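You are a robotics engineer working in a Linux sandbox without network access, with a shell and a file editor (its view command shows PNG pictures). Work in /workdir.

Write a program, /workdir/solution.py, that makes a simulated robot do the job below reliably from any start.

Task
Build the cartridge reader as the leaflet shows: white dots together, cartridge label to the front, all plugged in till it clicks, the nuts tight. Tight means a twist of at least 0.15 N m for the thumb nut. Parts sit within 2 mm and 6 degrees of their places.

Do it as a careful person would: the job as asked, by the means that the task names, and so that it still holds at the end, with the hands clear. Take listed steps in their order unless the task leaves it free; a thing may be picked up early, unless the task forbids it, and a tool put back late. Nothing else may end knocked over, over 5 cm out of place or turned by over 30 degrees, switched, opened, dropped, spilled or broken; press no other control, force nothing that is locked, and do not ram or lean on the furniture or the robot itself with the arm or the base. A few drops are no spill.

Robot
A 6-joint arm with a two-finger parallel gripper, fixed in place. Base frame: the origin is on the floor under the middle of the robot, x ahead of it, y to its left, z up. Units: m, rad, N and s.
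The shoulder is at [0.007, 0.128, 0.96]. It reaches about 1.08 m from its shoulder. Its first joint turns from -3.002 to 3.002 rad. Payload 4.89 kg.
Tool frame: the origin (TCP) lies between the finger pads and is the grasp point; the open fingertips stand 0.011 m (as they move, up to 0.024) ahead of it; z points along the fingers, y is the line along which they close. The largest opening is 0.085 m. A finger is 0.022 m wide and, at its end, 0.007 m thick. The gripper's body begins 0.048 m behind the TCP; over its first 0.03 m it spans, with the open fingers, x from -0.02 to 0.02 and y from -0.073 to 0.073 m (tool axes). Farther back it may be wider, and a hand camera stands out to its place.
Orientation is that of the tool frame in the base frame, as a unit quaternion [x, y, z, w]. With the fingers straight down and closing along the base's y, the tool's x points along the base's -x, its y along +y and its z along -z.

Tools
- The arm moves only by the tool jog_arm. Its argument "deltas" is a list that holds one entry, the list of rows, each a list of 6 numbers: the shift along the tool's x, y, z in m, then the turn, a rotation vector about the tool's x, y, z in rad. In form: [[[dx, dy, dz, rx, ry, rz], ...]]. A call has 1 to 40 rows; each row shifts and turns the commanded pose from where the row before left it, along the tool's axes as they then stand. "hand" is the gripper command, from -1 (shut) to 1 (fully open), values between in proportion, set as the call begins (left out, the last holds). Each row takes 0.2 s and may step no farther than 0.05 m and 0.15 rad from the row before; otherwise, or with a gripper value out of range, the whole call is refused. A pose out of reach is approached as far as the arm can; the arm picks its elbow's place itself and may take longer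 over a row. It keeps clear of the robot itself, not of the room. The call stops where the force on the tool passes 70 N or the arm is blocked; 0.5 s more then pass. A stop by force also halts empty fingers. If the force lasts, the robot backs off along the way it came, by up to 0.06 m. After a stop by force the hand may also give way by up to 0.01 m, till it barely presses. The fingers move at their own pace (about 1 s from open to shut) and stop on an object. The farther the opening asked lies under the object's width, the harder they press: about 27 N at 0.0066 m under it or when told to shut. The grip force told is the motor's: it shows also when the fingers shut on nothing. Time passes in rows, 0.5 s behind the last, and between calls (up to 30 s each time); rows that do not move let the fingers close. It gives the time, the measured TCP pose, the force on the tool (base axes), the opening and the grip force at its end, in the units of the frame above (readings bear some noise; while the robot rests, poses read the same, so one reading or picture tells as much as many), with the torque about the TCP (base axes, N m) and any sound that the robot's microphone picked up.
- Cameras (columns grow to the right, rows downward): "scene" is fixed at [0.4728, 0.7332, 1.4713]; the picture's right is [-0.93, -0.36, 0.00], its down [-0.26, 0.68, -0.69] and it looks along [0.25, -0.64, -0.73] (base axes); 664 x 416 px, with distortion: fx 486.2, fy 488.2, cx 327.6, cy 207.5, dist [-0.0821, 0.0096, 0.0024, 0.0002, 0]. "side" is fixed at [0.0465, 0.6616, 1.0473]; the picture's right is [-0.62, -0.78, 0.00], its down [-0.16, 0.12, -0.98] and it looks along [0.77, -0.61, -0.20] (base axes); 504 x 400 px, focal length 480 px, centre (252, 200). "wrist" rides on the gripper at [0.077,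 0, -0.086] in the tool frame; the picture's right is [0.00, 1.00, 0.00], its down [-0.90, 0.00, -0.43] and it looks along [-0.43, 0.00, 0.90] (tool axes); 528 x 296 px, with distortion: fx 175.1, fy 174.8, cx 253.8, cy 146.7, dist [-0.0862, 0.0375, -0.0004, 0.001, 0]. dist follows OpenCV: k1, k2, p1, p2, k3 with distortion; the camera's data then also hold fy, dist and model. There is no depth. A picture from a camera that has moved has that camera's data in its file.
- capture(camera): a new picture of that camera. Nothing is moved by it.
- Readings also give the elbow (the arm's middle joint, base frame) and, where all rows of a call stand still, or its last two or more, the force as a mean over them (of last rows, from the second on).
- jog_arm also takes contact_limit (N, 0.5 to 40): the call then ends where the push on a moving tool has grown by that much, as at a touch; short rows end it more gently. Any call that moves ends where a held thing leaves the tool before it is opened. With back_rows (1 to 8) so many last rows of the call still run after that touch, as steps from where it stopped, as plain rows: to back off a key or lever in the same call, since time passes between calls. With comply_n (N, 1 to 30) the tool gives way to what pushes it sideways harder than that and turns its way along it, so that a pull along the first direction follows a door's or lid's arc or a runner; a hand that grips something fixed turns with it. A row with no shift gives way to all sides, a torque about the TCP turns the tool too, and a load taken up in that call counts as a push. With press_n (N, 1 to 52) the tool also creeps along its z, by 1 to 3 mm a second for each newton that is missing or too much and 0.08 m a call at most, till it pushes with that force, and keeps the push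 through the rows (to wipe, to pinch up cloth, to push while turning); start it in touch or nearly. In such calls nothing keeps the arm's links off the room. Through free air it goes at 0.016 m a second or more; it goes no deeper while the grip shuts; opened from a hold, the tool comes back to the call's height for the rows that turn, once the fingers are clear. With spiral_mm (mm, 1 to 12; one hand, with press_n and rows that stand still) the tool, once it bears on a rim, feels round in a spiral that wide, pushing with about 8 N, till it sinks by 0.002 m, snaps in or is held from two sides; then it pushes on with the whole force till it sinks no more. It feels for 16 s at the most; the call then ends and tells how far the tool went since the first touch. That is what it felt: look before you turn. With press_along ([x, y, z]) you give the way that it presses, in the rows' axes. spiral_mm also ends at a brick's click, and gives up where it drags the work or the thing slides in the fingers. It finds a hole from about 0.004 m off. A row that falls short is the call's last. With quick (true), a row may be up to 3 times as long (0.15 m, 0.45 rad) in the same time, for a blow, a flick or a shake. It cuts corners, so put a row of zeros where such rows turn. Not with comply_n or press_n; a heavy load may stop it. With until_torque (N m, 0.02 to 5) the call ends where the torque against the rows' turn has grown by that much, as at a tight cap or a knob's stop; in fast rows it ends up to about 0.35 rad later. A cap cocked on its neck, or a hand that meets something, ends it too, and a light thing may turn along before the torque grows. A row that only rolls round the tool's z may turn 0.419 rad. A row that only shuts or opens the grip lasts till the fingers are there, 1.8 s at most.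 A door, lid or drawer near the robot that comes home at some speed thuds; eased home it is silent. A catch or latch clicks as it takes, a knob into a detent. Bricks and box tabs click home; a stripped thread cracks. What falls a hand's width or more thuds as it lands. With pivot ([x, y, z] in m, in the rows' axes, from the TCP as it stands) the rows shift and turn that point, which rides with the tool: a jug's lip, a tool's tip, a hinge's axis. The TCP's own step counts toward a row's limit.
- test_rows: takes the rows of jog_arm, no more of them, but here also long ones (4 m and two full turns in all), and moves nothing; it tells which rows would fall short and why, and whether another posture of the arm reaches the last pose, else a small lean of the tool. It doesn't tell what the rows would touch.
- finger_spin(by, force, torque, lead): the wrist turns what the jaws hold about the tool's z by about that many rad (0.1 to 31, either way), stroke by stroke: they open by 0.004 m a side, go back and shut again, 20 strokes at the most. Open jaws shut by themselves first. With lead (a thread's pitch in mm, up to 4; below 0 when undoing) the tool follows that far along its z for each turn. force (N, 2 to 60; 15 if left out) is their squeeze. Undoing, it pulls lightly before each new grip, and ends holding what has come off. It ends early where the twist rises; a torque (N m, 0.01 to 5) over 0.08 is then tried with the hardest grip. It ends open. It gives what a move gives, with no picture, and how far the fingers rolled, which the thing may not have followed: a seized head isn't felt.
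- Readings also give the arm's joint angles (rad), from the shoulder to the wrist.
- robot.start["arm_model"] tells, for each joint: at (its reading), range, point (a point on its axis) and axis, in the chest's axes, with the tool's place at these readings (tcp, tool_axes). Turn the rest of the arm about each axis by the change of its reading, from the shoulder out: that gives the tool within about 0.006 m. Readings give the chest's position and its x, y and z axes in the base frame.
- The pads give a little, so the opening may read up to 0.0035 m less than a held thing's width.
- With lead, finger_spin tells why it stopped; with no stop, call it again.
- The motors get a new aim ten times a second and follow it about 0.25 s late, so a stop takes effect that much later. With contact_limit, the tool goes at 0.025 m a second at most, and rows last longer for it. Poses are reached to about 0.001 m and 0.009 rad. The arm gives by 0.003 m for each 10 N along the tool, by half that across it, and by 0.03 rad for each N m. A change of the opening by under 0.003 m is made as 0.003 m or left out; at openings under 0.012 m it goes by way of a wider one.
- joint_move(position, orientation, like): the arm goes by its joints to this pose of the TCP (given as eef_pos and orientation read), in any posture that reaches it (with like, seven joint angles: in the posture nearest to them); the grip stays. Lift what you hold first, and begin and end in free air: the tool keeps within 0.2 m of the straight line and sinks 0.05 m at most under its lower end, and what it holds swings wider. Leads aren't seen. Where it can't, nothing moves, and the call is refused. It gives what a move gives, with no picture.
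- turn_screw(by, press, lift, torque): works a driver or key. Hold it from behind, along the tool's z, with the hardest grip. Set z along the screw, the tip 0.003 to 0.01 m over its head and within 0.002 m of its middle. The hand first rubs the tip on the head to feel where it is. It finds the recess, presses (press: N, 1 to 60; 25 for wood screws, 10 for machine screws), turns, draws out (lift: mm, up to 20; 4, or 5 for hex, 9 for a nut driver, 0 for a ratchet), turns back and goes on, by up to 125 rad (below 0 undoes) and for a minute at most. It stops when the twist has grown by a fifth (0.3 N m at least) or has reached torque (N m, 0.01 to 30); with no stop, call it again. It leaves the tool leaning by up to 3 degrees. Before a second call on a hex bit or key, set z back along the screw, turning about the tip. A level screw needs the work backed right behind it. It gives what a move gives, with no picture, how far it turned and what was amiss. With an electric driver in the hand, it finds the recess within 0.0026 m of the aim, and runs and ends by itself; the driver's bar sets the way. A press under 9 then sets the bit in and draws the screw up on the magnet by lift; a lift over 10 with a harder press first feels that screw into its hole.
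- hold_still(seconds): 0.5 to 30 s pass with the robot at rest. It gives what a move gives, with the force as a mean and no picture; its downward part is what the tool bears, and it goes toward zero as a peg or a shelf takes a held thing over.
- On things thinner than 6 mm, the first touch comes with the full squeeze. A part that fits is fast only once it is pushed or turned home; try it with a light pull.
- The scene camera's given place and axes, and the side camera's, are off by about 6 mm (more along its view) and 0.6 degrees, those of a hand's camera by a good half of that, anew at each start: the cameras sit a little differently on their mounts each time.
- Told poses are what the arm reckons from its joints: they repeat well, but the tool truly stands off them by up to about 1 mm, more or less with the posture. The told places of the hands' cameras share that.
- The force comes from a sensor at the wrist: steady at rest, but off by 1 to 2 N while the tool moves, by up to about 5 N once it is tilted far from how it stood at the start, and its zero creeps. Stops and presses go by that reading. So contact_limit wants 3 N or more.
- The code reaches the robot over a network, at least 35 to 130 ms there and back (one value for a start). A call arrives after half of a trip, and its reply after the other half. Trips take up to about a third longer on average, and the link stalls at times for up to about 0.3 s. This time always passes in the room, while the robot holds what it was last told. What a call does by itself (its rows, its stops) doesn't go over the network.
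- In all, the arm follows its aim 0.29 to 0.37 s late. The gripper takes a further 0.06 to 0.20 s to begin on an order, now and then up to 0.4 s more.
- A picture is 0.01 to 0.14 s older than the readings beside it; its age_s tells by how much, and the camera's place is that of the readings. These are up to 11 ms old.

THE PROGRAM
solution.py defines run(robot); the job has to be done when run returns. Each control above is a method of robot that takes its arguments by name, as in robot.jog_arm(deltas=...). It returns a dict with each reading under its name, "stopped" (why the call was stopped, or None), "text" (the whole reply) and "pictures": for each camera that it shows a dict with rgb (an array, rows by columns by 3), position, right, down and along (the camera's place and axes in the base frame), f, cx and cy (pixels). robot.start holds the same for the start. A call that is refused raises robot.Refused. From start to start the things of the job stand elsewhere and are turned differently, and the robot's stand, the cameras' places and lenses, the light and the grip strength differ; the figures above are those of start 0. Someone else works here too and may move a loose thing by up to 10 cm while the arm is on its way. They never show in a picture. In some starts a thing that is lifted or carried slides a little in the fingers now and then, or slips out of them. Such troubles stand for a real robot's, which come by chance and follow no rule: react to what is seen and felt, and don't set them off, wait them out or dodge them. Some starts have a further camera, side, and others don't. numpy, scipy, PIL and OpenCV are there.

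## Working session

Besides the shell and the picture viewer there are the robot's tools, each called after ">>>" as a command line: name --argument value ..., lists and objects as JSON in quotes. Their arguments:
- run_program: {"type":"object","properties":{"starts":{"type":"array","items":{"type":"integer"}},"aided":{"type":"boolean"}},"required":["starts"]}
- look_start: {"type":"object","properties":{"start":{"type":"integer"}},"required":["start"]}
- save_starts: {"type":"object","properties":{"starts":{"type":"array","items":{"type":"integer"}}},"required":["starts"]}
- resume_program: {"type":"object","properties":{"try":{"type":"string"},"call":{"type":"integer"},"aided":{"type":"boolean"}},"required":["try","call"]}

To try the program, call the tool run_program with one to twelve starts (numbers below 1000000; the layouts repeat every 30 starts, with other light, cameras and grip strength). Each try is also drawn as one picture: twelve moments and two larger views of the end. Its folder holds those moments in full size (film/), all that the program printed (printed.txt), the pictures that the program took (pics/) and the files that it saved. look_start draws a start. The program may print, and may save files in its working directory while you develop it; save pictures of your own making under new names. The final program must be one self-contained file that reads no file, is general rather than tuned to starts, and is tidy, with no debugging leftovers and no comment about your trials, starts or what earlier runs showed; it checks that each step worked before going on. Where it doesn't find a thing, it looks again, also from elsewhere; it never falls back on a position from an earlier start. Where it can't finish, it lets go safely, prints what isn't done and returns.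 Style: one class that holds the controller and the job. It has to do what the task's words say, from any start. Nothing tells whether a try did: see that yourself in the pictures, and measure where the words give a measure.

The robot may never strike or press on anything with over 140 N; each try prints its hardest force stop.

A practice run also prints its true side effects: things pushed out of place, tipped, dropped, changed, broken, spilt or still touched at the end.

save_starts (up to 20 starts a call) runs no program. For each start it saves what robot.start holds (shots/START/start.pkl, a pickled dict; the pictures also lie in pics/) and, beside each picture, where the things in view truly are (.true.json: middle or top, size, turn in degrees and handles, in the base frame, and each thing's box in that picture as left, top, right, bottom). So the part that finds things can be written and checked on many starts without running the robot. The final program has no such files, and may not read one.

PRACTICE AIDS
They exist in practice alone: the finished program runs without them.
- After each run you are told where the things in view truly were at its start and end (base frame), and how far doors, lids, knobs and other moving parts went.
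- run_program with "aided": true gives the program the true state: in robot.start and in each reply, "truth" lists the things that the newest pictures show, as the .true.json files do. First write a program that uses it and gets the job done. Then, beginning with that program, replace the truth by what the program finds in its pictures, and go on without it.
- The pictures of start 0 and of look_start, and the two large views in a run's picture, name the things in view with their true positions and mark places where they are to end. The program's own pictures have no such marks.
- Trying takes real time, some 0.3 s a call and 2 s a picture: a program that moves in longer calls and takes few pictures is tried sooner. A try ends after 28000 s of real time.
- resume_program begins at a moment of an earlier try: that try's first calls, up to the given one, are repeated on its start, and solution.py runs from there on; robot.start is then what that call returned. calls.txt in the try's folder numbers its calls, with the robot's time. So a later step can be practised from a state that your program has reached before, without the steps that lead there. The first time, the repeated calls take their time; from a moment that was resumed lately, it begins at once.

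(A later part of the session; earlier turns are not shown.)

```bash
cd /workdir; sed -n 1,420p job.py
```

```text
# Each kind is gripped across its x, with the fingertips at tips. It shows with at least that score, may slide in the
# fingers by play and goes that deep into its seat. A plug has bitten once so little is left, and takes that push.
Kind = namedtuple('Kind', 'tips width score play depth bite push', defaults=(0, 0))
KINDS = dict(
    spacer=Kind((0, 0, 1.5), 12.5, .55, 1.5, 46), board=Kind((40, 0, 10.5), 16.5, .5, 0, 36),
    chip=Kind((0, 0, 4.5), 16, .45, .6, 4, 2.2, 24), display=Kind((0, 0, 6), 26.8, .2, .6, 7, 4.2, 26),
    controller=Kind((0, 0, 5.5), 18.4, .18, .6, 7, 4.2, 26), cover=Kind((0, 0, 26), 18.7, .88, 0, 35),
    nut=Kind((0, 0, 3), 20, .42, 1, 10), knob=Kind((0, 0, 5), 19.5, .5, 1, 12, 3, 20),
    cartridge=Kind((0, 0, 42), 9, .25, .8, 32, 7, 25))
# The leaflet's steps: each part's place in the frame of the base, whose x points to the back.
STEPS = [*(('spacer', (x, y, 10)) for x, y, _ in STUDS), ('board', (0, 0, 12.9)), ('chip', (8, 42, 22)),
         ('chip', (-28, 42, 22)), ('display', (-30, -10, 23.5)), ('controller', (8, -10, 23.5)), ('cover', (40, 0, 21.2)),
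         *(('nut', (x, y, 46)) for x, y, _ in STUDS), ('knob', (-12, -50, 48.5)), ('cartridge', (40, 0, 24.5))]
# Where a plug is tried, across and along its seat.
PROBES = [(0, 0), (.9, 0), (-.9, 0), (0, 1.3), (0, -1.3), (.9, 1.3), (-.9, -1.3), (.9, -1.3), (-.9, 1.3)]
# How much higher the hand has to stay while such a part lies wherever it fell.
HEADROOM = dict(board=80, cover=80, cartridge=50)
BENCH = 744
# How many seconds one part may take before the job is given up.
PATIENCE = 800
# How far the arm gives under a push from below, in mm for each newton.
GIVE = .48


class Unfinished(Exception):
    """The job can't go on."""


class Setback(Exception):
    """The part at hand has to be fetched anew."""


def hand_pose(place, heading, lean=0.):
    """The tool pointing down, turned to a heading and leant about its closing line."""
    return frame(place, heading, 180 + lean)


def shifted(pose, shift):
    return frame(shift) @ pose


def swing(place):
    """The first joint's angle with the tool above a place."""
    x, y = place[0] - 60, place[1]
    return np.degrees(np.arctan2(y, x) - np.arcsin(133 / max(np.hypot(x, y), 200)))


def twist(pose):
    """The tool's heading away from the middle of the wrist's range."""
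    return wrap(yaw_of(pose) - swing(pose[:3, 3]))


def overreach(pose):
    """By how much the arm would have to be longer for a pose."""
    x, y, z = carry(pose, [0, 0, -242]) - [60, 0, 960]
    return np.hypot(np.sqrt(max(x * x + y * y - 133 ** 2, 0)) - 100, z) - 803


def within_reach(pose, tip):
    """The tool's pose, leant outward about its fingertips where the arm wouldn't reach it from above."""
    tips = carry(pose, UP * tip)
    lean = nudged(frame(tips), np.r_[0, 0, 0, np.cross(tips, UP) / np.hypot(*tips[:2])]) @ frame(-tips)
    for _ in range(30):
        if max(overreach(pose), overreach(nudged(pose, [0, 0, -80, 0, 0, 0]))) > 0:
            pose = lean @ pose
    return pose


def apart(a, b):
    return np.hypot(*(a[:2, 3] - b[:2, 3]))


def waist(kind):
    """The middle of a part's body, in its own frame."""
    return UP * np.mean(MODELS[kind][0][1:3])


def tipped(kind, middle, heading, tilt):
    """The pose of a part that is tipped toward the camera's side of a hand with that heading."""
    return frame(middle, heading, -tilt) @ frame(-waist(kind), -90 * (kind in ROUND))


def body(kind, pose):
    """The corners of a part in a pose, and its foot."""
    return carry(pose, np.concatenate([corners(solid) for solid in MODELS[kind] + BULK.get(kind, [])] + [np.zeros((1, 3))]))


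def laid(kind, spot, heading, tilt):
    """The pose of a tipped part that lies on a spot."""
    pose = tipped(kind, spot, heading, tilt)
    return shifted(pose, UP * (spot[2] - body(kind, pose)[:, 2].min()))


def size_of(kind):
    """How far apart the fingers hold a part along each of its axes."""
    size = np.ptp(body(kind, np.eye(4)), axis=0)
    size[:2 if kind in ROUND else 1] = KINDS[kind].width
    return size


def width_of(kind, part, tool):
    return size_of(kind)[np.abs(tool[:3, 1] @ part[:3, :3]).argmax()]


def grips(kind, part, yaw):
    """The ways to grip a part: its pose, turned from yaw in steps if it is round, and that of the fingertips."""
    tilt, turns, tips = tilt_of(part), yaw + np.arange(0, 360, 15), KINDS[kind].tips
    if kind not in ROUND and (kind in PLATES or tilt < 45):
        return [(part, part @ hand_pose(tips, side)) for side in (90, -90, 0, 180)[:4 if kind in PINS else 2]]
    if tilt < 1:
        options = [(frame(part[:3, 3], turn), frame(part[:3, 3], turn) @ hand_pose(tips, 90)) for turn in turns]
        return [option for option in options if abs(twist(option[1])) < 98]
    middle, toward = carry(part, waist(kind)), np.degrees(np.arctan2(-part[1, 2], -part[0, 2]))
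    depth, sides = (7, (0, 180, 90, -90)) if tilt > 45 else (4, (0, 180))
    return [(part if kind in PINS else tipped(kind, middle, heading, tilt), hand_pose(middle - UP * depth, heading + side))
            for heading in ([yaw_of(part)] if kind in PINS else turns if tilt > 179 else [toward]) for side in sides]


def finger_sweep(tool, width, opening):
    """Points on the underside of the room that the fingers and their links take while they close to a width."""
    tips = [(x, y, 0) for x in np.linspace(-11, 11, 9) for y in np.linspace(width / 2 + 1, opening / 2 + 7.5, 6)]
    links = [(x, opening / 2 + y, -z) for x in np.linspace(-18, 18, 9)
             for y, z in ((11, 18), (14, 36), (19, 38), (24, 41), (28, 44), (32, 50), (33, 56))]
    side = np.array(tips + links) + UP * tip_ahead(width)
    return carry(tool, np.r_[side, side * [1, -1, 1]])


class Builder:
    """Moves the arm, finds the parts with the hand camera and builds the cartridge reader."""

    def __init__(self, robot):
        self.robot, self.reply = robot, robot.start
        self.aim, self.adrift, self.told = self.tool, True, ''
        self.eye, self.gains, self.gaps = np.zeros(9), np.ones(3, np.float32), []
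        self.base = self.mat = None
        self.overview, self.surveys, self.struck_off, self.standing = [], 0, [], {}
        self.views, self.record, self.held, self.home, self.lost = [], [], None, None, None
        self.bumps, self.slides, self.regrips, self.headroom, self.tight = [], 0, 0, 0, False
        self.done = []

    # The arm

    @property
    def tool(self):
        pose = frame(np.array(self.reply['eef_pos']) * 1000)
        pose[:3, :3] = Rotation.from_quat(self.reply['orientation']).as_matrix()
        return pose

    @property
    def opening(self):
        return self.reply['width'] * 1000

    def call(self, control, **arguments):
        self.reply = getattr(self.robot, control)(**arguments)
        self.told += self.reply['text']
        if self.reply['stopped'] or 'out of reach' in self.reply['text'] or {'press_n', 'lead'} & set(arguments):
            self.aim, self.adrift = self.tool, True
        if self.held and (self.opening < self.held.width - 5 or 'left the tool' in self.reply['text']):
            self.headroom = HEADROOM.get(self.held.kind, 0)
            self.aim, self.adrift, self.lost = self.tool, True, (self.tool @ self.held.pose)[:3, 3]
            raise Setback('it slipped out of the fingers')
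        return not self.reply['stopped']

    def move(self, goal, stride=45, opening=None, **options):
        """Goes straight to the goal, turning the wrist within its range. Tells whether it got there."""
        ends = np.array([self.aim, goal])
        headings = [swing(pose[:3, 3]) + twist(pose) for pose in ends]
        leans = Rotation.from_matrix([(pose @ hand_pose(0, heading).T)[:3, :3] for heading, pose in zip(headings, ends)])
        way, lean = np.linalg.norm(np.diff(ends[:, :3, 3], axis=0)), np.degrees((leans[0].inv() * leans[1]).magnitude())
        rolls_only = way + lean + 180 - tilt_of(goal) < 1e-4
        count = int(max(way / stride, (np.ptp(headings) + lean) / (23 if rolls_only else 8))) + 1
        poses = []
        for share in np.linspace(0, 1, count + 1):
            pose = frame([1 - share, share] @ ends[:, :3, 3])
            pose[:3, :3] = Slerp([0, 1], leans)(share).as_matrix()
            poses.append(pose @ hand_pose(0, np.interp(share, [0, 1], headings)))
        rows = [(step_between(a, b) * np.repeat([1e-3, np.pi / 180], 3)).round(7).tolist() for a, b in zip(poses, poses[1:])]
        rows.append([0.] * 6)
        if opening is not None:
            options['hand'] = opening / 42.5 - 1
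        self.aim = goal
        return all(self.call('jog_arm', deltas=[rows[k:k + 38]], **options) for k in range(0, len(rows), 38))

    def settle(self, goal):
        """Goes to a pose close by in free air, exactly, also where a touch has left the aim uncertain."""
        if np.abs(step_between(self.aim, goal)).max() > .01:
            self.move(goal)
        if self.adrift or np.abs(step_between(goal, self.tool)).max() > 1.2:
            self.adrift = False
            try:
                self.call('joint_move', position=(goal[:3, 3] / 1000).tolist(), like=self.reply['joint angles'],
                          orientation=Rotation.from_matrix(goal[:3, :3]).as_quat().tolist())
            except self.robot.Refused:
                self.adrift = True

    def travel(self, goal, opening=None):
        """Goes to a pose by a way on which the fingers and what they hold clear the studs."""
        hanging = 24 if self.opening < 80 or (opening or 85) < 80 else 12
        if self.held:
            hanging = max(hanging, *(pose[2, 3] - body(self.held.kind, pose @ self.held.pose)[:, 2].min() for pose in (self.aim, goal)))
        level = (BENCH if self.base is None else self.base[2, 3]) + 70 + hanging + self.headroom
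        if apart(self.aim, goal) > 3 or abs(wrap(yaw_of(goal) - yaw_of(self.aim))) > 5:
            if self.aim[2, 3] < level - .1:
                self.move(shifted(self.aim, UP * (level - self.aim[2, 3])), 30)
            self.move(shifted(goal, UP * max(level - goal[2, 3], 0)), opening=opening)
        elif opening is not None:
            self.move(goal, opening=opening)
        self.settle(goal)

    def feel(self, goal, limit=6):
        """Goes gently to the goal or to the first touch. Tells how far short it ends."""
        self.move(goal, 5, contact_limit=limit)
        self.adrift = True
        return np.linalg.norm(self.tool[:3, 3] - goal[:3, 3])

    def press(self, force, **options):
        """Pushes straight down."""
        self.call('jog_arm', deltas=[[[0.] * 6] * 8], press_n=force, press_along=(-self.aim[2, :3]).tolist(), **options)
        if not self.reply['stopped']:
            self.aim = shifted(self.aim, UP * -GIVE * self.reply['ft_force'][2])

    def set_opening(self, opening):
        self.call('jog_arm', deltas=[[[0.] * 6]], hand=min(opening, 85) / 42.5 - 1)

    def let_go(self):
        """Eases off, opens a little and draws the fingers back along their length."""
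        if self.held:
            held, self.held = self.held, None
            if self.aim[2, 3] < self.tool[2, 3] - 2:
                self.move(shifted(self.tool, -UP))
            self.set_opening(max(self.opening, held.width) + (14 if held.kind in PLATES else 7))
            self.move(nudged(self.aim, [0, 0, -35, 0, 0, 0]), 12)

    # Seeing

    def look(self):
        picture = self.robot.capture(camera='wrist')['pictures']['wrist']
        self.gaps.append(np.array(picture['position']) * 1000 - (self.tool @ MOUNT)[:3, 3])
        return make_view(picture, np.mean(self.gaps, 0), self.opening, self.eye, self.gains)

    def look_from(self, pose):
        while overreach(pose) > 0:
            pose = shifted(pose, -5 * pose[:3, 3] * [1, 1, 0] / np.hypot(*pose[:2, 3]))
        self.travel(pose, None if self.opening > 80 else 85)
        return self.look()

    def look_around(self, place, height=82):
        """Four views of a place, one from each side."""
        above = np.r_[place[:2], self.base[2, 3] + max(height, 82 + self.headroom)]
        turns = [-135, -45, 45, 135][::-1 if twist(self.aim) > 0 else 1]
        self.views = [self.look_from(hand_pose(above, swing(above) + turn)) for turn in turns]
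        return self.views

    def has(self, kind):
        return any(name == kind for name, _ in self.done)

    def relief(self, points, least=0):
        """The height of the known things under points; only of those that are at least that wide."""
        things = [('mat', self.mat), ('base', self.base), *self.standing.items()]
        things += [(kind, self.base @ frame(place)) for kind, place in self.done]
        height = np.full(points.shape[:-1], self.mat[2, 3] - 4)
        for kind, pose in things:
            local = carry(np.linalg.inv(pose), points)[..., :2]
            for outline, low, high, *_ in MODELS.get(kind, []) + BULK.get(kind, []):
                under = ((local > outline.min(0) - 1.2) & (local < outline.max(0) + 1.2)).all(-1)
                if np.ptp(outline, axis=0).min() >= least:
                    height = np.where(under, np.maximum(height, pose[2, 3] + max(low, high)), height)
        return height

    def find_base(self):
        """Finds the base roughly, from high above the bench."""
        for x, y in ((600, 90), (500, -150), (500, 300), (700, -150), (700, 300)):
            view = self.look_from(hand_pose([x, y, BENCH + 356], 0, -8))
            if min(view.shades['mat'].mean(), view.shades['table'].mean()) < .01:
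                continue
            self.gains = self.gains * colour_balance(view)
            found = search([self.look()], 'base', np.array([x + 130., y, BENCH]), (280, 330))
            if found and found[0][0] > .65:
                self.base = frame(found[0][1][:3, 3], wrap(2 * yaw_of(found[0][1])) / 2)
                return
        raise Unfinished("the base wasn't found")

    def calibrate(self):
        """Works out how the hand camera truly sits, from views of the board's rings."""
        for _ in range(3):
            rough = self.locate('board')
            place, views = np.r_[rough[:2, 3], BENCH + 9], list(self.views)
            for turn, angle, lean, height in ((-60, 40, -30, 107), (0, 10, 0, 150), (60, 40, -30, 107), (90, 15, 0, 87)):
                pose = hand_pose(place + UP * height, swing(place) + turn, lean)
                camera = carry(pose, [77, 0, -86]) - place
                back = frame(yaw=yaw_of(pose))[:3, 0] * camera[2] * np.tan(np.radians(angle))
                views.append(self.look_from(shifted(pose, -back - camera * [1, 1, 0])))
            if self.read_board(views, rough, np.array([5, 5, 5, .5, .5, .5, 1, 1, 1])) is not None:
                return
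            self.eye[:] = 0
        raise Unfinished("the hand camera couldn't be checked against the board")

    def read_board(self, views, pose, eye_slack=None):
        """The board's exact pose by its rings and dots, or None where they don't agree."""
        for reach in (18, 8, 3, 2):
            marks = [mark for view in (views[:4] if reach > 8 else views) for mark in board_marks(view, pose, reach)]
            if len(marks) < 6:
                return None
            pose, self.eye[:], miss = adjust(marks, pose, np.full(6, 10), eye_slack)
        dots = sum(point[0] in DOTS[:, 0] for _, point, _ in marks)
        purple = shade_plans(views, ['purple'], pose @ frame(UP * 8.6), (55, 80), 4.).mean()
        return pose if miss < .5 and len(marks) >= 3 * len(views) and dots >= 4 and purple > .2 else None

    def measure_base(self):
        """Finds the bare base exactly, with its yellow strip at the front."""
        solids = MODELS['base']
        for _ in range(3):
            views = self.look_around(self.base[:3, 3], 112)
            starts = [frame(pose[:3, 3], yaw_of(pose) + turn) for turn in (0, 180)
                      for _, pose in search(views, 'base', self.base[:3, 3], (40, 40))[:1]]
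            strips = [shade_plans(views, ['brass'], pose @ frame((-59, 0, 10)), (8, 30), 1.).mean() for pose in starts]
            if max(strips, default=0) < .2:
                self.find_base()
                continue
            start = starts[np.argmax(strips)]
            self.base = fit(patches_of(views, solids, start), solids, start, (5, 5, 5, 0, 0, 3), (3, 2, 1, 1, .5, 0, 0)).pose
            if self.track_base([]):
                self.mat = self.base
                return
        raise Unfinished("the base's studs weren't found")

    def track_base(self, things):
        """Follows the base with these things on it: by the uppermost plate, else by its studs. Tells whether it could."""
        for kind, place in [thing for thing in things if thing[0] in PLATES][-1:]:
            pose = self.measure(kind, self.base @ frame(place))
            down = pose is not None and pose[2, 3] < self.base[2, 3] + place[2] + (22 if kind == 'board' else 10) and tilt_of(pose) < 6
            if down:
                base = frame([*carry(pose, np.negative(place))[:2], self.base[2, 3]], yaw_of(pose))
                self.note('track', 'base', kind, step_between(self.base, base)[[0, 1, 5]].round(2), round(pose[2, 3] - base[2, 3] - place[2], 1))
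                self.base = base
            return down
        base, found = self.base, []
        for _ in range(2):
            base = fit(patches_of(self.views, MODELS['base'], base), MODELS['base'], base, (5, 5, 0, 0, 0, 3), (3, 2, 1, .5)).pose
        for stud in STUDS:
            spaced = any(np.allclose(place[:2], stud[:2]) for _, place in things)
            solids = [(disc(13.2), 10, 19.8), (disc(4), 19.8, 55)] if spaced else [(disc(4), 10, 55)]
            found.append(fit(patches_of(self.views, solids, base @ frame(stud)), solids, base @ frame(stud), (2, 2, 0, 0, 0, 0)).pose[:3, 3])
        best = least_squares(lambda x: (carry(base @ frame((*x[:2], 0), x[2]), STUDS) - found).ravel(), np.zeros(3))
        agreed = np.abs(best.fun).max() < 1.2
        self.note('track', 'base', step_between(self.base, base @ frame((*best.x[:2], 0), best.x[2]))[[0, 1, 5]].round(2), np.abs(best.fun).max().round(2))
        if agreed:
            self.base = base @ frame((*best.x[:2], 0), best.x[2])
        return agreed

    def survey(self):
        """Takes pictures of the whole bench; each time from other places."""
        heading = (0, 25, -25)[self.surveys % 3]
        stations = [(x, y * side) for x, side in ((-160, 1), (-10, -1)) for y in (280, 0, -280)]
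        camera = hand_pose(UP * 156, heading) @ frame((-77, 0, 0))
        self.overview = [self.look_from(self.base @ frame((x + 20 * (self.surveys % 2), y, 0)) @ camera) for x, y in stations]
        self.surveys, self.struck_off = self.surveys + 1, []
        self.list_standing()

    def list_standing(self):
        """Notes the tall loose parts, which the fingers have to stay clear of."""
        self.standing = {kind: pose for kind in ('cover', 'cartridge') if not self.has(kind)
                         for pose in self.sightings(self.overview, kind, self.base[:3, 3], (220, 460))[:1]}

    def off_work(self, pose):
        """How far beside the base a pose is."""
        return (np.abs(step_between(self.base, pose)[:2]) - [63, 86]).max()

    def upright(self, views, kind, middle, half, least=1.):
        """Where the views show small parts of a kind standing on the bench, the likeliest first."""
        return [pose for score, pose in search(views, kind, np.r_[middle[:2], self.base[2, 3]], half)
                if score > KINDS[kind].score * least and self.off_work(pose) > 0]

    def sightings(self, views, kind, middle, half, least=1.):
        """Where the views show loose parts of a kind, whichever way up."""
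        if kind in PLATES or kind == 'cartridge' and not self.upright(views, kind, middle, half, 1.8):
            score, pose = search_outline(views, kind, np.r_[middle[:2], self.base[2, 3]], half)
            if score > (KINDS[kind].score if kind in PLATES else .8):
                return [pose]
        found = [] if kind in PLATES else self.upright(views, kind, middle, half, least)
        if kind in PINS and not found:
            return [self.lying(views, kind, lump) for lump in self.footprints(views, kind, middle, max(half))]
        return found

    def footprints(self, views, kind, middle, half):
        """The patches of ground that something of a kind's length and colour covers, whichever way up it lies."""
        points, bare = room_map(views, frame([*middle[:2], self.mat[2, 3] + 3]), half, 'ground')
        colour, size = next(solid[3] for solid in MODELS[kind] if solid[3]), size_of(kind)
        found = [lump for lump in lumps(points, (bare == 0) & (self.relief(points) < self.mat[2, 3] + 8))
                 if -9 < lump.length - size[1] < 8 and lump.width < size[0] + 8 + 40 * (kind not in PINS)]
        for lump in found:
            lump.colour = share(views, colour, lump.points)
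        return [lump for lump in sorted(found, key=lambda lump: -lump.colour.mean()) if lump.colour.mean() > .15]

    def lying(self, views, kind, lump):
        """The pose of a chip or module by its footprint: upright if its dot shows, else on its back or its side."""
        spot, heading = lump.pose[:3, 3] - UP * 3, yaw_of(lump.pose)
        for turn in (0, 180):
            pose = read_dot(views, kind, frame(spot, heading + turn), (3, 3, 1, 0, 0, 6))
            if pose is not None:
                return pose
        coloured = 4 * lump.colour.sum() / np.prod(size_of(kind)[:2])
        top = np.average(carry(np.linalg.inv(lump.pose), lump.points)[:, 0], weights=lump.colour)
        self.note('lump', kind, lump.pose, round(lump.width), round(lump.length), str(round(coloured, 2)), top)
        return laid(kind, spot, heading + 180 * (top > 0), 180 if coloured > .62 else 90)

    def stray(self, kind):
        """The rough pose of a part that the latest inspection shows fallen on or against the work, or None."""
        if kind in PLATES:
            return None
        top, size = self.relief(self.base[:3, 3], 100), np.sort(size_of(kind))
        seats = [self.base @ frame(place) for name, place in STEPS if name == kind and kind in ROUND]
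        maps = [room_map(self.views, frame([*self.base[:2, 3], top + rise]), 130, 'same') for rise in range(6, 27, 2)]
        layers = [list(lumps(points, same == 0)) for points, same in maps]
        for lump in layers[1] if kind == 'cartridge' else ():
            if lump.length > 30 and lump.width < 26 and self.off_work(lump.pose) < 25:
                return frame([*lump.pose[:2, 3], self.base[2, 3] + 6], yaw_of(lump.pose))
        found = [lump for layer in layers for lump in layer if self.off_work(lump.pose) < 0
                 and .7 * size[2] < lump.length < size[2] + 14 and 12 * len(lump.points) > size[0] * size[2]
```

```bash
cd /workdir; sed -n 421,1000p job.py
```

```text
                 and all(apart(lump.pose, seat) > 7 for seat in seats)]
        if not found and kind not in ROUND:
            top = self.mat[2, 3]
            found = [lump for lump in self.footprints(self.views, kind, self.base[:3, 3], 140) if self.off_work(lump.pose) < 22]
        for lump in layers[3] if kind in PINS and not found else ():
            if len(lump.points) > 35 and -10 < self.off_work(lump.pose) < 25:
                return frame([*lump.pose[:2, 3], top + size[2] / 2], yaw_of(self.base), 0, 80) @ frame(-waist(kind))
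        if not found:
            return None
        pose = max(found, key=lambda lump: len(lump.points)).pose
        spot = np.r_[pose[:2, 3], max(top, pose[2, 3] - 10)]
        return laid(kind, spot, yaw_of(pose) + 90, 90) if kind == 'cartridge' else frame(spot, yaw_of(pose))

    def locate(self, kind):
        """Hovers above a loose part of that kind, with four views of it at hand, and tells its rough pose."""
        last_seen, self.lost = [] if self.lost is None else [self.lost], None
        for surveys, least in enumerate((1, 1, .7, .5)):
            if surveys:
                self.survey()
            places = [pose[:3, 3] for pose in self.sightings(self.overview, kind, carry(self.base, [-10, 0, 0]), (220, 460), least)]
            places = [place for place in places if all(name != kind or apart(frame(place), other) > 8 for name, other in self.struck_off)]
            for place in ([self.base[:3, 3]] * len(last_seen) if surveys else last_seen) + places:
                self.struck_off += [(kind, frame(place))] * (kind not in PLATES)
                for _ in range(3):
                    found = self.sightings(self.look_around(place), kind, place, (120, 120), least)
                    if not found:
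                        break
                    pose = min(found, key=lambda pose: apart(pose, frame(place)))
                    if apart(pose, frame(place)) < 20:
                        self.struck_off += [(kind, pose)] * (kind not in PLATES)
                        return pose
                    place = pose[:3, 3]
        raise Unfinished(f"the {kind} wasn't found")

    def rests(self, kind, pose):
        """The ways in which a part on pins may rest on the known things around a pose."""
        across, along = PINS[kind]
        feet = np.array([(x, y, 0 if abs(x) == across else 3.5)
                         for x in np.linspace(-across, across, 7) for y in np.linspace(-along, along, 21)])
        level, poses = frame(pose[:3, 3], yaw_of(pose)), []
        for shift in ((0, 0, 0), (3.5, 0, 0), (-3.5, 0, 0), (0, 3.5, 0), (0, -3.5, 0)):
            ground = self.relief(carry(level, feet + shift)) - feet[:, 2]
            height, *slopes = linprog([1, 0, 0], -np.c_[np.ones(len(feet)), feet[:, :2]], -ground, bounds=(None, None)).x
            pitch, roll = np.degrees(np.arctan(slopes)) * [-1, 1]
            rest = frame([*pose[:2, 3], height], yaw_of(pose), pitch, roll)
            if all(np.abs(step_between(other, rest)).max() > 2 for other in poses):
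                poses.append(rest)
        return poses

    def measure(self, kind, pose):
        """The exact pose of a part that the latest views show near a pose, or None."""
        if kind == 'board':
            return self.read_board(self.views, pose)
        if kind == 'cover':
            return read_rim(self.views, kind, pose, np.full(6, 5))
        if tilt_of(pose) > 45:
            return pose
        solids, turn = MODELS[kind], 0 if kind in ROUND else 6
        pose = frame([*pose[:2, 3], self.relief(pose[:3, 3], 100)], yaw_of(pose))
        patches = patches_of(self.views, solids, pose)

        def best(starts, slack=(3, 3, 3, 15, 15, turn), model=solids):
            return min((fit(patches, model, start, slack) for start in starts), key=lambda result: result.misfit)

        if kind in PINS:
            return best([shifted(rest, -8 * rest[:3, 2] * [1, 1, 0]) for rest in self.rests(kind, pose)], (3, 3, .2, 0, 0, turn)).pose
        starts = [shifted(pose, UP * rise) for rise in ((0, 4, 8, 12) if pose[2, 3] > self.mat[2, 3] + 1 else (0,))]
        leaning = [pose @ frame(UP * 9, yaw, 25) @ frame(UP * -9) for yaw in range(0, 360, 90) if kind == 'spacer']
        free = best(starts + leaning)
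        self.note('free', kind, free.pose)
        if kind in ROUND:
            lying = best([tipped(kind, carry(pose, UP * KINDS[kind].width / 2), yaw, 90) for yaw in range(0, 180, 45)])
            head = best(starts, model=HEADS.get(kind, solids))
            if lying.misfit < 1.1 * min(free.misfit, head.misfit):
                return lying.pose
            if head.misfit < .88 * free.misfit:
                return frame(carry(head.pose, UP * solids[0][2]), 0, 180)
        uneven = np.ptp(self.relief(carry(pose, [(x, y, 0) for x, y in product(np.arange(-12, 13, 3), repeat=2)]))) > 1
        if tilt_of(free.pose) > (7 if uneven else 18):
            return free.pose
        top = UP * solids[-1][1]
        return best([frame(carry(free.pose, top) - top, yaw_of(free.pose))], (3, 3, 1, 0, 0, turn)).pose

    def spot(self, kind, seat):
        """The pose of a part that the latest views show at its seat or just over it, or None."""
        if kind in PLATES:
            return self.measure(kind, seat)
        if kind in PINS:
            poses = [read_dot(self.views, kind, shifted(seat, UP * rise), (5, 5, 5, 0, 0, 0)) for rise in (0, 4)]
            return next((pose for pose in poses if pose is not None), None)
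        score, pose = max((pair for rise in (0, 5) for pair in search(self.views, kind, seat[:3, 3] + UP * rise, (8, 8), False)),
                          key=lambda pair: pair[0], default=(0, seat))
        outline, _, high, _ = MODELS[kind][0]
        same = share(self.views, 'same', carry(seat, np.c_[.7 * outline, np.full(len(outline), high)])).mean()
        self.note('score', kind, str(round(score, 2)), str(round(same, 2)))
        if score < KINDS[kind].score * .6 or same > .55:
            return None
        solids = [MODELS[kind][0], (disc(4), 9.8, 45)] if kind == 'spacer' else MODELS[kind]
        start = frame(pose[:3, 3], yaw_of(seat))
        return fit(patches_of(self.views, solids, start), solids, start, (3, 3, 3, 0, 0, 0)).pose

    def inspect(self, kind, place):
        """Looks at the work and follows the base. Tells the part's pose if it is at its place or just over it."""
        for view in self.look_around(self.base[:3, 3], 112):
            orange = cv2.morphologyEx(np.uint8(view.shades['orange']), cv2.MORPH_CLOSE, np.ones((25, 25), np.uint8))
            view.shades['same'] = 1 - orange if kind == 'cartridge' else unchanged(view, self.record)
        self.track_base(self.done)
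        pose = self.spot(kind, self.base @ frame(place))
        if pose is None:
            return None
        if kind in ('spacer', *PLATES):
            self.track_base([*self.done, (kind, place)])
        off = step_between(self.base @ frame(place), pose)
        self.note('sits', kind, pose, off[[0, 1, 2, 5]].round(1))
        return pose if np.hypot(*off[:2]) < 2.5 and abs(off[5]) < 6 else None

    def note(self, *what):
        pass

    # Handling

    def failures_at(self, part):
        return sum(apart(bump, part) < 30 for bump in self.bumps)

    def spare(self, part):
        """How much wider than a part the fingers open; more where grips have failed."""
        return (10, 30, 20)[self.failures_at(part) % 3]

    def choose_grip(self, kind, part):
        """The grip for which the fingers have most room: the part's pose, the tool's, and whether it is a square one."""
        points, bare = room_map(self.views, frame(part[:3, 3]), 50, 'ground')
        own = np.abs(carry(np.linalg.inv(part), points)[..., :2]) < np.abs(corners(MODELS[kind][0])[:, :2]).max(0) + 5
        clutter = points[(cv2.morphologyEx(bare, cv2.MORPH_CLOSE, np.ones((3, 3), np.uint8)) == 0) & ~own.all(-1)]
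        if tilt_of(part) > 45:
            clutter = clutter[np.linalg.norm(clutter - carry(part, waist(kind)), axis=1) > size_of(kind).max() * .7 + 3]
        options = []
        for pose, tips in grips(kind, part, yaw_of(self.mat)):
            width = width_of(kind, pose, tips)
            tip, odd = tip_ahead(width), width != size_of(kind)[int(tilt_of(part) > 45)]
            farthest = width_of(kind, pose, tips @ frame(yaw=90)) / 2 + 2 if kind in PINS or width > 50 else 8
            offsets = [offset for offset in (0, 4, -4, 8, -8, 13, -13, 18, -18) if abs(offset) <= farthest]
            for offset, lean in product(offsets, (0, 14, -14, 28, -28) if kind in PINS else (0,)):
                tool = within_reach(tips @ frame((offset, 0, 0), 0, lean) @ frame(UP * -tip), tip)
                sweep = finger_sweep(tool, width, min(width + self.spare(part), 85))
                rise = max(0, (self.relief(sweep) + 1.2 - sweep[:, 2]).max())
                if kind in PLATES:
                    rise = max(0, KINDS[kind].tips[2] - carry(np.linalg.inv(part), sweep)[:, 2].min())
                low = sweep[sweep[:, 2] < sweep[:, 2].min() + 10]
                gap = np.linalg.norm(low[:, None, :2] - clutter[:, :2], axis=-1).min(initial=6)
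                bumped = sum(apart(tool, bump) < 3 and abs(wrap(2 * (yaw_of(tool) - yaw_of(bump)))) < 50 for bump in self.bumps)
                plain = np.allclose(tool @ frame(UP * tip), tips) and rise < 1.5 and not odd
                cost = 1.5 * rise + 2 * (not plain) + 2 * odd + (abs(offset) + abs(lean)) / 10 - gap / 2 + 4 * bumped
                options.append((cost + abs(twist(tool)) / 100, pose, shifted(tool, UP * rise), plain))
        return min(options, key=lambda option: option[0])[1:]

    def close_on(self, kind, part, goal):
        """Brings the open fingers to the goal and shuts them on the part. Tells whether it is as wide as expected."""
        width = width_of(kind, part, goal)
        self.travel(nudged(goal, [0, 0, -max(self.base[2, 3] + 94 + self.headroom - goal[2, 3], 30), 0, 0, 0]), min(width + self.spare(part), 85))
        self.lost = part[:3, 3]
        if self.feel(goal) > 3:
            self.bumps.append(goal)
            self.move(nudged(self.aim, [0, 0, -20, 0, 0, 0]))
            self.survey()
            raise Setback('the fingers met something')
        planned = np.linalg.inv(goal) @ part
        reached = step_between(planned, np.linalg.inv(self.tool) @ part)
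        self.set_opening(0)
        self.note('gripped', kind, part, round(self.opening, 1), round(width, 1), step_between(part @ hand_pose(KINDS[kind].tips + UP * tip_ahead(width), 90), goal).round(0))
        expected = abs(self.opening - width) < 3
        self.held = SimpleNamespace(kind=kind, width=width if expected else self.opening, seen=None,
                                    pose=nudged(planned, [0, *reached[1:3], 0, 0, 0]))
        if self.opening < 6 or np.abs(self.opening - size_of(kind)).min() > 3.5:
            self.bumps.append(goal)
            raise Setback('the grip missed it')
        self.home = part if self.home is None or kind not in PLATES else self.home
        self.lost, self.headroom = None, 0
        return expected

    def grasp(self, kind, part):
        """Takes hold of a part that has just been measured. Tells whether the grip is fit for the next move."""
        part, goal, square = self.choose_grip(kind, part)
        expected = self.close_on(kind, part, goal)
        if kind in PLATES or tilt_of(part) > 45 or not expected:
            return expected
        self.held.seen = self.see_hold()
        off = np.full(6, np.inf) if self.held.seen is None else step_between(self.held.pose, self.held.seen)
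        self.note('first', kind, off[:2].round(1), square)
        return square and abs(off[0]) < .9 and abs(off[1]) < 2 and abs(self.opening - self.held.width) < 1.5

    def lift(self, height):
        """Raises the held part. A plug that takes the board along is pushed down again."""
        start, board = self.tool, self.base @ frame(UP * 21.5)
        plugged = KINDS[self.held.kind].push and any(
            apart(start @ self.held.pose, self.base @ frame(place)) < 8 for kind, place in STEPS if kind == self.held.kind)
        before = self.look() if plugged else None
        self.move(shifted(start, UP * height), 8)
        if plugged and came_along(before, self.look(), board):
            self.feel(start)
            self.push_home()
            raise Setback('it is jammed in its socket')

    def see_hold(self):
        """The held part's pose in the tool's frame, as the hand camera sees it, or None."""
        kind, view = self.held.kind, self.look()
        pose = view.tool @ self.held.pose
        if kind in PLATES:
            pose = read_rim([view], kind, pose, np.array([.5, 3, 3, 3, 2 if kind == 'board' else .5, .5]), 8)
            marks = board_marks(view, pose, 3) if kind == 'board' and pose is not None else []
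            if marks:
                pose = adjust(marks, pose, np.array([.3, 1, .5, 1, .5, .5]))[0]
        elif kind in PINS:
            pose = read_dot([view], kind, pose, (5, 5, 0, 0, 0, 0))
        else:
            pose = fit(patches_of([view], MODELS[kind], pose), MODELS[kind], pose, (0, 2, 0, 0, 0, 0)).pose
        return None if pose is None else np.linalg.inv(view.tool) @ pose

    def free_spot(self, near, front_only=False):
        """A place with room around it for the held part: on the mat, or for a plate, on the table too."""
        half, shade, step = (240, 'ground', 4.5) if self.held.kind in PLATES else (180, 'mat', 1)
        points, bare = room_map(self.views, frame([*near[:2], self.mat[2, 3]]), half, shade)
        points[..., 2] = self.relief(points)
        bare[np.abs(points[..., 2] - self.mat[2, 3]) > step] = 0
        room = cv2.distanceTransform(np.pad(bare, 1), cv2.DIST_L2, 5)[1:-1, 1:-1] * 2
        worth = np.minimum(room, 36 + HEADROOM.get(self.held.kind, 0)) - np.linalg.norm(points - near, axis=-1) / 25
        worth -= np.maximum(np.hypot(points[..., 0] - 60, points[..., 1]) - 860, 0) / 2
        if front_only:
            worth -= np.maximum(carry(np.linalg.inv(self.mat), points)[..., 0] + 125, 0) / 2
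        return points[np.unravel_index(worth.argmax(), worth.shape)]

    def put_down(self, goal):
        self.travel(shifted(goal, UP * 12))
        self.feel(shifted(goal, UP * -.5), 4)
        self.note('set down', self.held.kind, goal @ self.held.pose)
        self.lost = carry(goal @ self.held.pose, waist(self.held.kind))
        self.let_go()

    def put_back(self):
        self.put_down(self.home @ np.linalg.inv(self.held.pose))

    def put_at(self, spot, tool):
        """Puts the held part down on a spot, with the hand turned like tool."""
        kind, part = self.held.kind, tool @ self.held.pose
        lowest = np.r_[body(kind, part), finger_sweep(tool, self.opening, self.opening)][:, 2].min()
        self.put_down(shifted(tool, spot - [*carry(part, RIMS[kind][1] if kind in PLATES else waist(kind))[:2], lowest]))

    def relocate(self, topple=False):
        """Puts the held part on a free, flat place; if asked so askew that it lies down."""
        kind, held, spot = self.held.kind, self.held.pose, self.free_spot(self.tool[:3, 3])
        if topple:
            self.put_at(spot, hand_pose(spot, swing(spot) + 90, 30) @ frame(roll=20))
        elif tilt_of(self.home) > 45:
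            self.put_at(spot, hand_pose(spot, swing(spot)))
        elif kind in ROUND:
            self.put_at(spot, hand_pose(spot, swing(spot), np.clip(np.degrees(np.arctan2(held[0, 2], -held[2, 2])), -15, 15)))
        else:
            self.put_at(spot, frame(spot, yaw_of(self.aim @ held)) @ np.linalg.inv(held))

    def stand_up(self):
        """Turns the held part from its side or head upright, a quarter at a time, where the hand has room to lean."""
        kind, tilt = self.held.kind, 90 * round(tilt_of(self.home) / 90)
        near = carry(self.mat, [-125, 200, 0])
        self.travel(hand_pose(near + [70, 0, 140], swing(near)))
        self.views = [self.look()]
        spot = self.free_spot(near, True)
        heading = swing(spot) + (150 if swing(spot) > 0 else -150)
        self.put_at(spot, tipped(kind, spot, heading, tilt) @ np.linalg.inv(self.held.pose))
        for tilt in range(tilt, 0, -90):
            part, width = laid(kind, spot, heading, tilt), size_of(kind)[1]
            turn = 90 if kind == 'cartridge' else 70 if tilt == 90 else 80 if kind in ROUND else 93
            beyond = 5 * (kind == 'display' and tilt > 90)
            aside = 4 * (kind in ROUND and tilt == 90) + 2 * (kind in PINS)
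            goal = hand_pose(carry(part, waist(kind)), heading, 60 - turn - beyond) @ frame((aside, 0, 3 - tip_ahead(width)))
            self.close_on(kind, part, shifted(goal, UP * max(spot[2] + 1 - finger_sweep(goal, width, width)[:, 2].min(), 0)))
            self.lift(30)
            self.put_at(spot, hand_pose(spot, heading, 60 + beyond))

    def pluck(self, kind, rough):
        """Moves a part that has fallen on or against the work to the open mat, unless it turns out to lie free."""
        self.lost, views = rough[:3, 3], self.look_around(rough[:3, 3])
        self.note('stray', kind, rough)
        if kind not in PINS or self.off_work(rough) < 0 or not self.sightings(views, kind, self.lost, (45, 45)):
            self.grasp(kind, self.measure(kind, rough) if kind in ROUND else rough)
            self.lift(15)
            self.relocate(topple=kind not in ROUND and rough[2, size_of(kind).argmax()] > .7)

    def covered(self, kind, part):
        """Whether the loose cover stands over a part, or so near that grips fail."""
        if kind in PLATES or 'cover' not in self.standing:
            return False
        half, middle = RIMS['cover']
        outside = np.abs(carry(np.linalg.inv(self.standing['cover']), body(kind, part)) - middle) - half
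        return outside[:, :2].max(1).min() < 10 * self.failures_at(part)

    def fetch(self, kind):
        """Takes a part of that kind so that it sits square in the fingers."""
        for tries in range(8):
            rough = self.locate(kind)
            if self.covered(kind, rough):
                self.home = None
                self.fetch('cover')
                self.relocate()
                self.survey()
                self.lost = rough[:3, 3]
                continue
            self.standing.pop(kind, None)
            part = self.measure(kind, rough)
            if part is None:
                self.lost, self.headroom = rough[:3, 3], min(self.headroom + 25, 130)
                continue
            self.note('found', kind, part)
            if kind != 'cartridge':
                self.standing.update(('cartridge', pose) for pose in self.upright(self.views, 'cartridge', part[:3, 3], (90, 90))[:1])
            fit_grip = self.grasp(kind, part)
            self.lift(15)
            rests = [part, *(self.rests(kind, part) if kind in PINS else [])]
            flat = max(map(tilt_of, rests)) < 1 and part[2, 3] < self.mat[2, 3] + 3
            if kind not in PLATES and tilt_of(part) > 45:
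                (self.stand_up if fit_grip else self.relocate)()
            elif kind in HEADROOM or flat and (fit_grip or tries > 2 and self.held.width == KINDS[kind].width):
                return
            else:
                self.relocate()
        raise Setback("it couldn't be taken squarely")

    def seated(self, seat):
        """The tool's pose with the held part in its seat."""
        if self.held.kind in ROUND:
            seat = frame(seat[:3, 3], yaw_of(self.aim @ self.held.pose) - twist(self.aim) * (apart(self.aim, seat) > 10))
        return seat @ np.linalg.inv(self.held.pose)

    def bring(self, seat):
        """Holds the part just over its seat's mouth and looks how it sits in the fingers."""
        kind, goal = self.held.kind, self.seated(seat)
        if kind in PLATES and apart(self.aim, goal) > 20:
            level = frame(self.base[:3, 3] + UP * 75, yaw_of(self.aim @ self.held.pose)) @ np.linalg.inv(self.held.pose)
            self.travel(shifted(level, (self.base - level)[:3, 3] * [1, 1, 0]))
        self.travel(shifted(goal, UP * (KINDS[kind].depth + 9)))
        seen = self.see_hold()
        self.note('slide', kind, seen is not None and step_between(self.held.pose, seen).round(1))
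        if kind in PLATES:
            self.held.pose, slid = self.held.pose if seen is None else seen, seen is None
        else:
            before = [pose for pose in (self.held.pose, self.held.seen) if pose is not None]
            slid = seen is not None and all(np.abs(step_between(pose, seen)).max() > KINDS[kind].play for pose in before)
        if slid and self.slides < 3:
            self.slides += 1
            self.put_back()
            raise Setback('it sits askew in the fingers')

    def height_over(self, goal):
        return self.tool[2, 3] - goal[2, 3]

    def slide_on(self, goal):
        """Lowers the held part over its stud or studs. Tells whether it is down, or for a nut, down to the thread."""
        kind = self.held.kind
        down = 6.5 if kind == 'nut' else 3
        for force in (8, 11, 14, 17):
            self.feel(shifted(goal, UP * -1), 4)
            self.note('touch', kind, self.height_over(goal))
            if self.height_over(goal) > down:
                self.press(force)
                self.note('plain', kind, step_between(goal, self.tool).round(1))
            if self.height_over(goal) > KINDS[kind].depth - 3.5:
                self.press(8, spiral_mm=4 if kind in ROUND else 3)
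                self.note('spiral', kind, step_between(goal, self.tool).round(1))
            if self.height_over(goal) <= down:
                return True
            if self.height_over(goal) > KINDS[kind].depth - 3.5 and force > 8:
                break
            goal = shifted(self.tool, UP * -self.height_over(goal))
        return False

    def plug_in(self, goal):
        """Tries the held part around its seat with light pushes and pushes it home. Tells whether it went in."""
        kind = KINDS[self.held.kind]
        hover = kind.depth + 4
        for across, along in PROBES:
            aim = goal @ frame((along, across, 0))
            self.settle(shifted(aim, UP * hover))
            self.feel(aim, 4)
            touch = self.height_over(goal)
            self.note('touch', self.held.kind, step_between(goal, self.tool).round(1))
            self.press(13)
            self.note('pressed', self.held.kind, step_between(goal, self.tool).round(1))
            if self.clicked() or self.height_over(goal) < max(kind.bite, min(touch, kind.bite + 4) - 2.4):
                self.push_home()
                return True
            hover = self.height_over(goal) + 4
            self.move(shifted(self.tool, UP * 4))
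        return False

    def clicked(self):
        return self.told.rfind('snap') > self.told.rfind('pop')

    def push_home(self):
        """Pushes the held plug till it clicks. Tells whether it did."""
        for more in (0, 6, 10):
            if not self.clicked():
                self.press(KINDS[self.held.kind].push + more)
        return self.clicked()

    def insert(self, seat):
        """Puts the held part into its seat, or back where it came from unless it hangs on the studs."""
        kind = KINDS[self.held.kind]
        self.bring(seat)
        goal = self.seated(seat)
        self.settle(shifted(goal, UP * (kind.depth + 4)))
        if not (self.plug_in if kind.push else self.slide_on)(goal):
            if kind.push or self.height_over(goal) > kind.depth - 7:
                self.lift(max(kind.depth + 9 - self.height_over(goal), 10))
                self.put_back()
            raise Setback("it wouldn't go into its place")

    def reseat(self, kind, part, seat):
        """Takes hold of a part that rests over its seat and brings it home, or else takes it away again."""
        self.grasp(kind, part)
        self.regrips += 1
        if KINDS[kind].push and self.clicked():
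            self.press(KINDS[kind].push + 6)
        elif not (self.push_home() if KINDS[kind].push else self.slide_on(self.seated(seat)) or self.regrips < 3):
            self.lift(KINDS[kind].depth + 9)
            self.relocate()

    def tighten(self):
        self.held = None
        for _ in range(6):
            if not self.tight:
                self.call('finger_spin', by=31, lead=.8, torque=.22)
                self.tight = 'rose to the torque' in self.reply['text']
        self.move(shifted(self.aim, UP * 35), 12)

    # The job

    def install(self, kind, place):
        """Puts a part of that kind in its place, makes it fast and checks it."""
        self.lost, self.home, self.bumps, self.slides, self.regrips, self.told = None, None, [], 0, 0, ''
        resting, stray, deadline = None, None, self.reply['time'] + PATIENCE
        while self.reply['time'] < deadline:
            self.tight = False
            try:
                if stray is not None and self.failures_at(stray) < 5:
                    self.pluck(kind, stray)
                if resting is None:
                    self.fetch(kind)
                    self.insert(self.base @ frame(place))
                else:
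                    self.reseat(kind, resting, self.base @ frame(place))
                if kind == 'nut' and self.held:
                    self.tighten()
            except Setback as setback:
                print(f'Another try at the {kind}: {setback}.')
            self.let_go()
            resting = self.inspect(kind, place)
            if self.accept(kind, np.inf if resting is None else self.standing_off(kind, place, resting)):
                self.done.append((kind, place))
                self.record = self.views
                self.note('done', kind, self.base @ frame(place))
                return
            stray = self.stray(kind) if resting is None else None
            if self.lost is None:
                self.lost = carry(self.base, place)
        raise Unfinished(f"the {kind} couldn't be put in its place")

    def standing_off(self, kind, place, pose):
        """How far a part stands over its seat."""
        return abs(pose[2, 3] - self.base[2, 3] - place[2]) + max(tilt_of(pose) - .5, 0) * 2 * (kind in PLATES)

    def accept(self, kind, height):
        """Whether a part is home, by what was heard and felt and by its height over its seat."""
        if KINDS[kind].push:
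            return self.clicked() and (self.regrips > 0 or not 1.6 < height < np.inf)
        if kind == 'nut':
            return self.tight and height < 2.5
        return height < 2

    def prepare(self):
        self.find_base()
        self.survey()
        self.calibrate()
        self.measure_base()
        self.record = self.look_around(self.base[:3, 3], 112)
        self.list_standing()

    def withdraw(self):
        """Puts back what is still held, and clears the work."""
        with suppress(Setback, self.robot.Refused):
            if self.held:
                self.put_back()
        self.held = None
        self.move(shifted(self.aim, UP * 80))

    def build(self):
        try:
            self.prepare()
            for kind, place in STEPS:
                self.install(kind, place)
        except (Unfinished, self.robot.Refused) as trouble:
            print(f'Stopped: {trouble}. Not in place:', ', '.join(kind for kind, _ in STEPS[len(self.done):]))
        self.withdraw()


def run(robot):
    Builder(robot).build()
```

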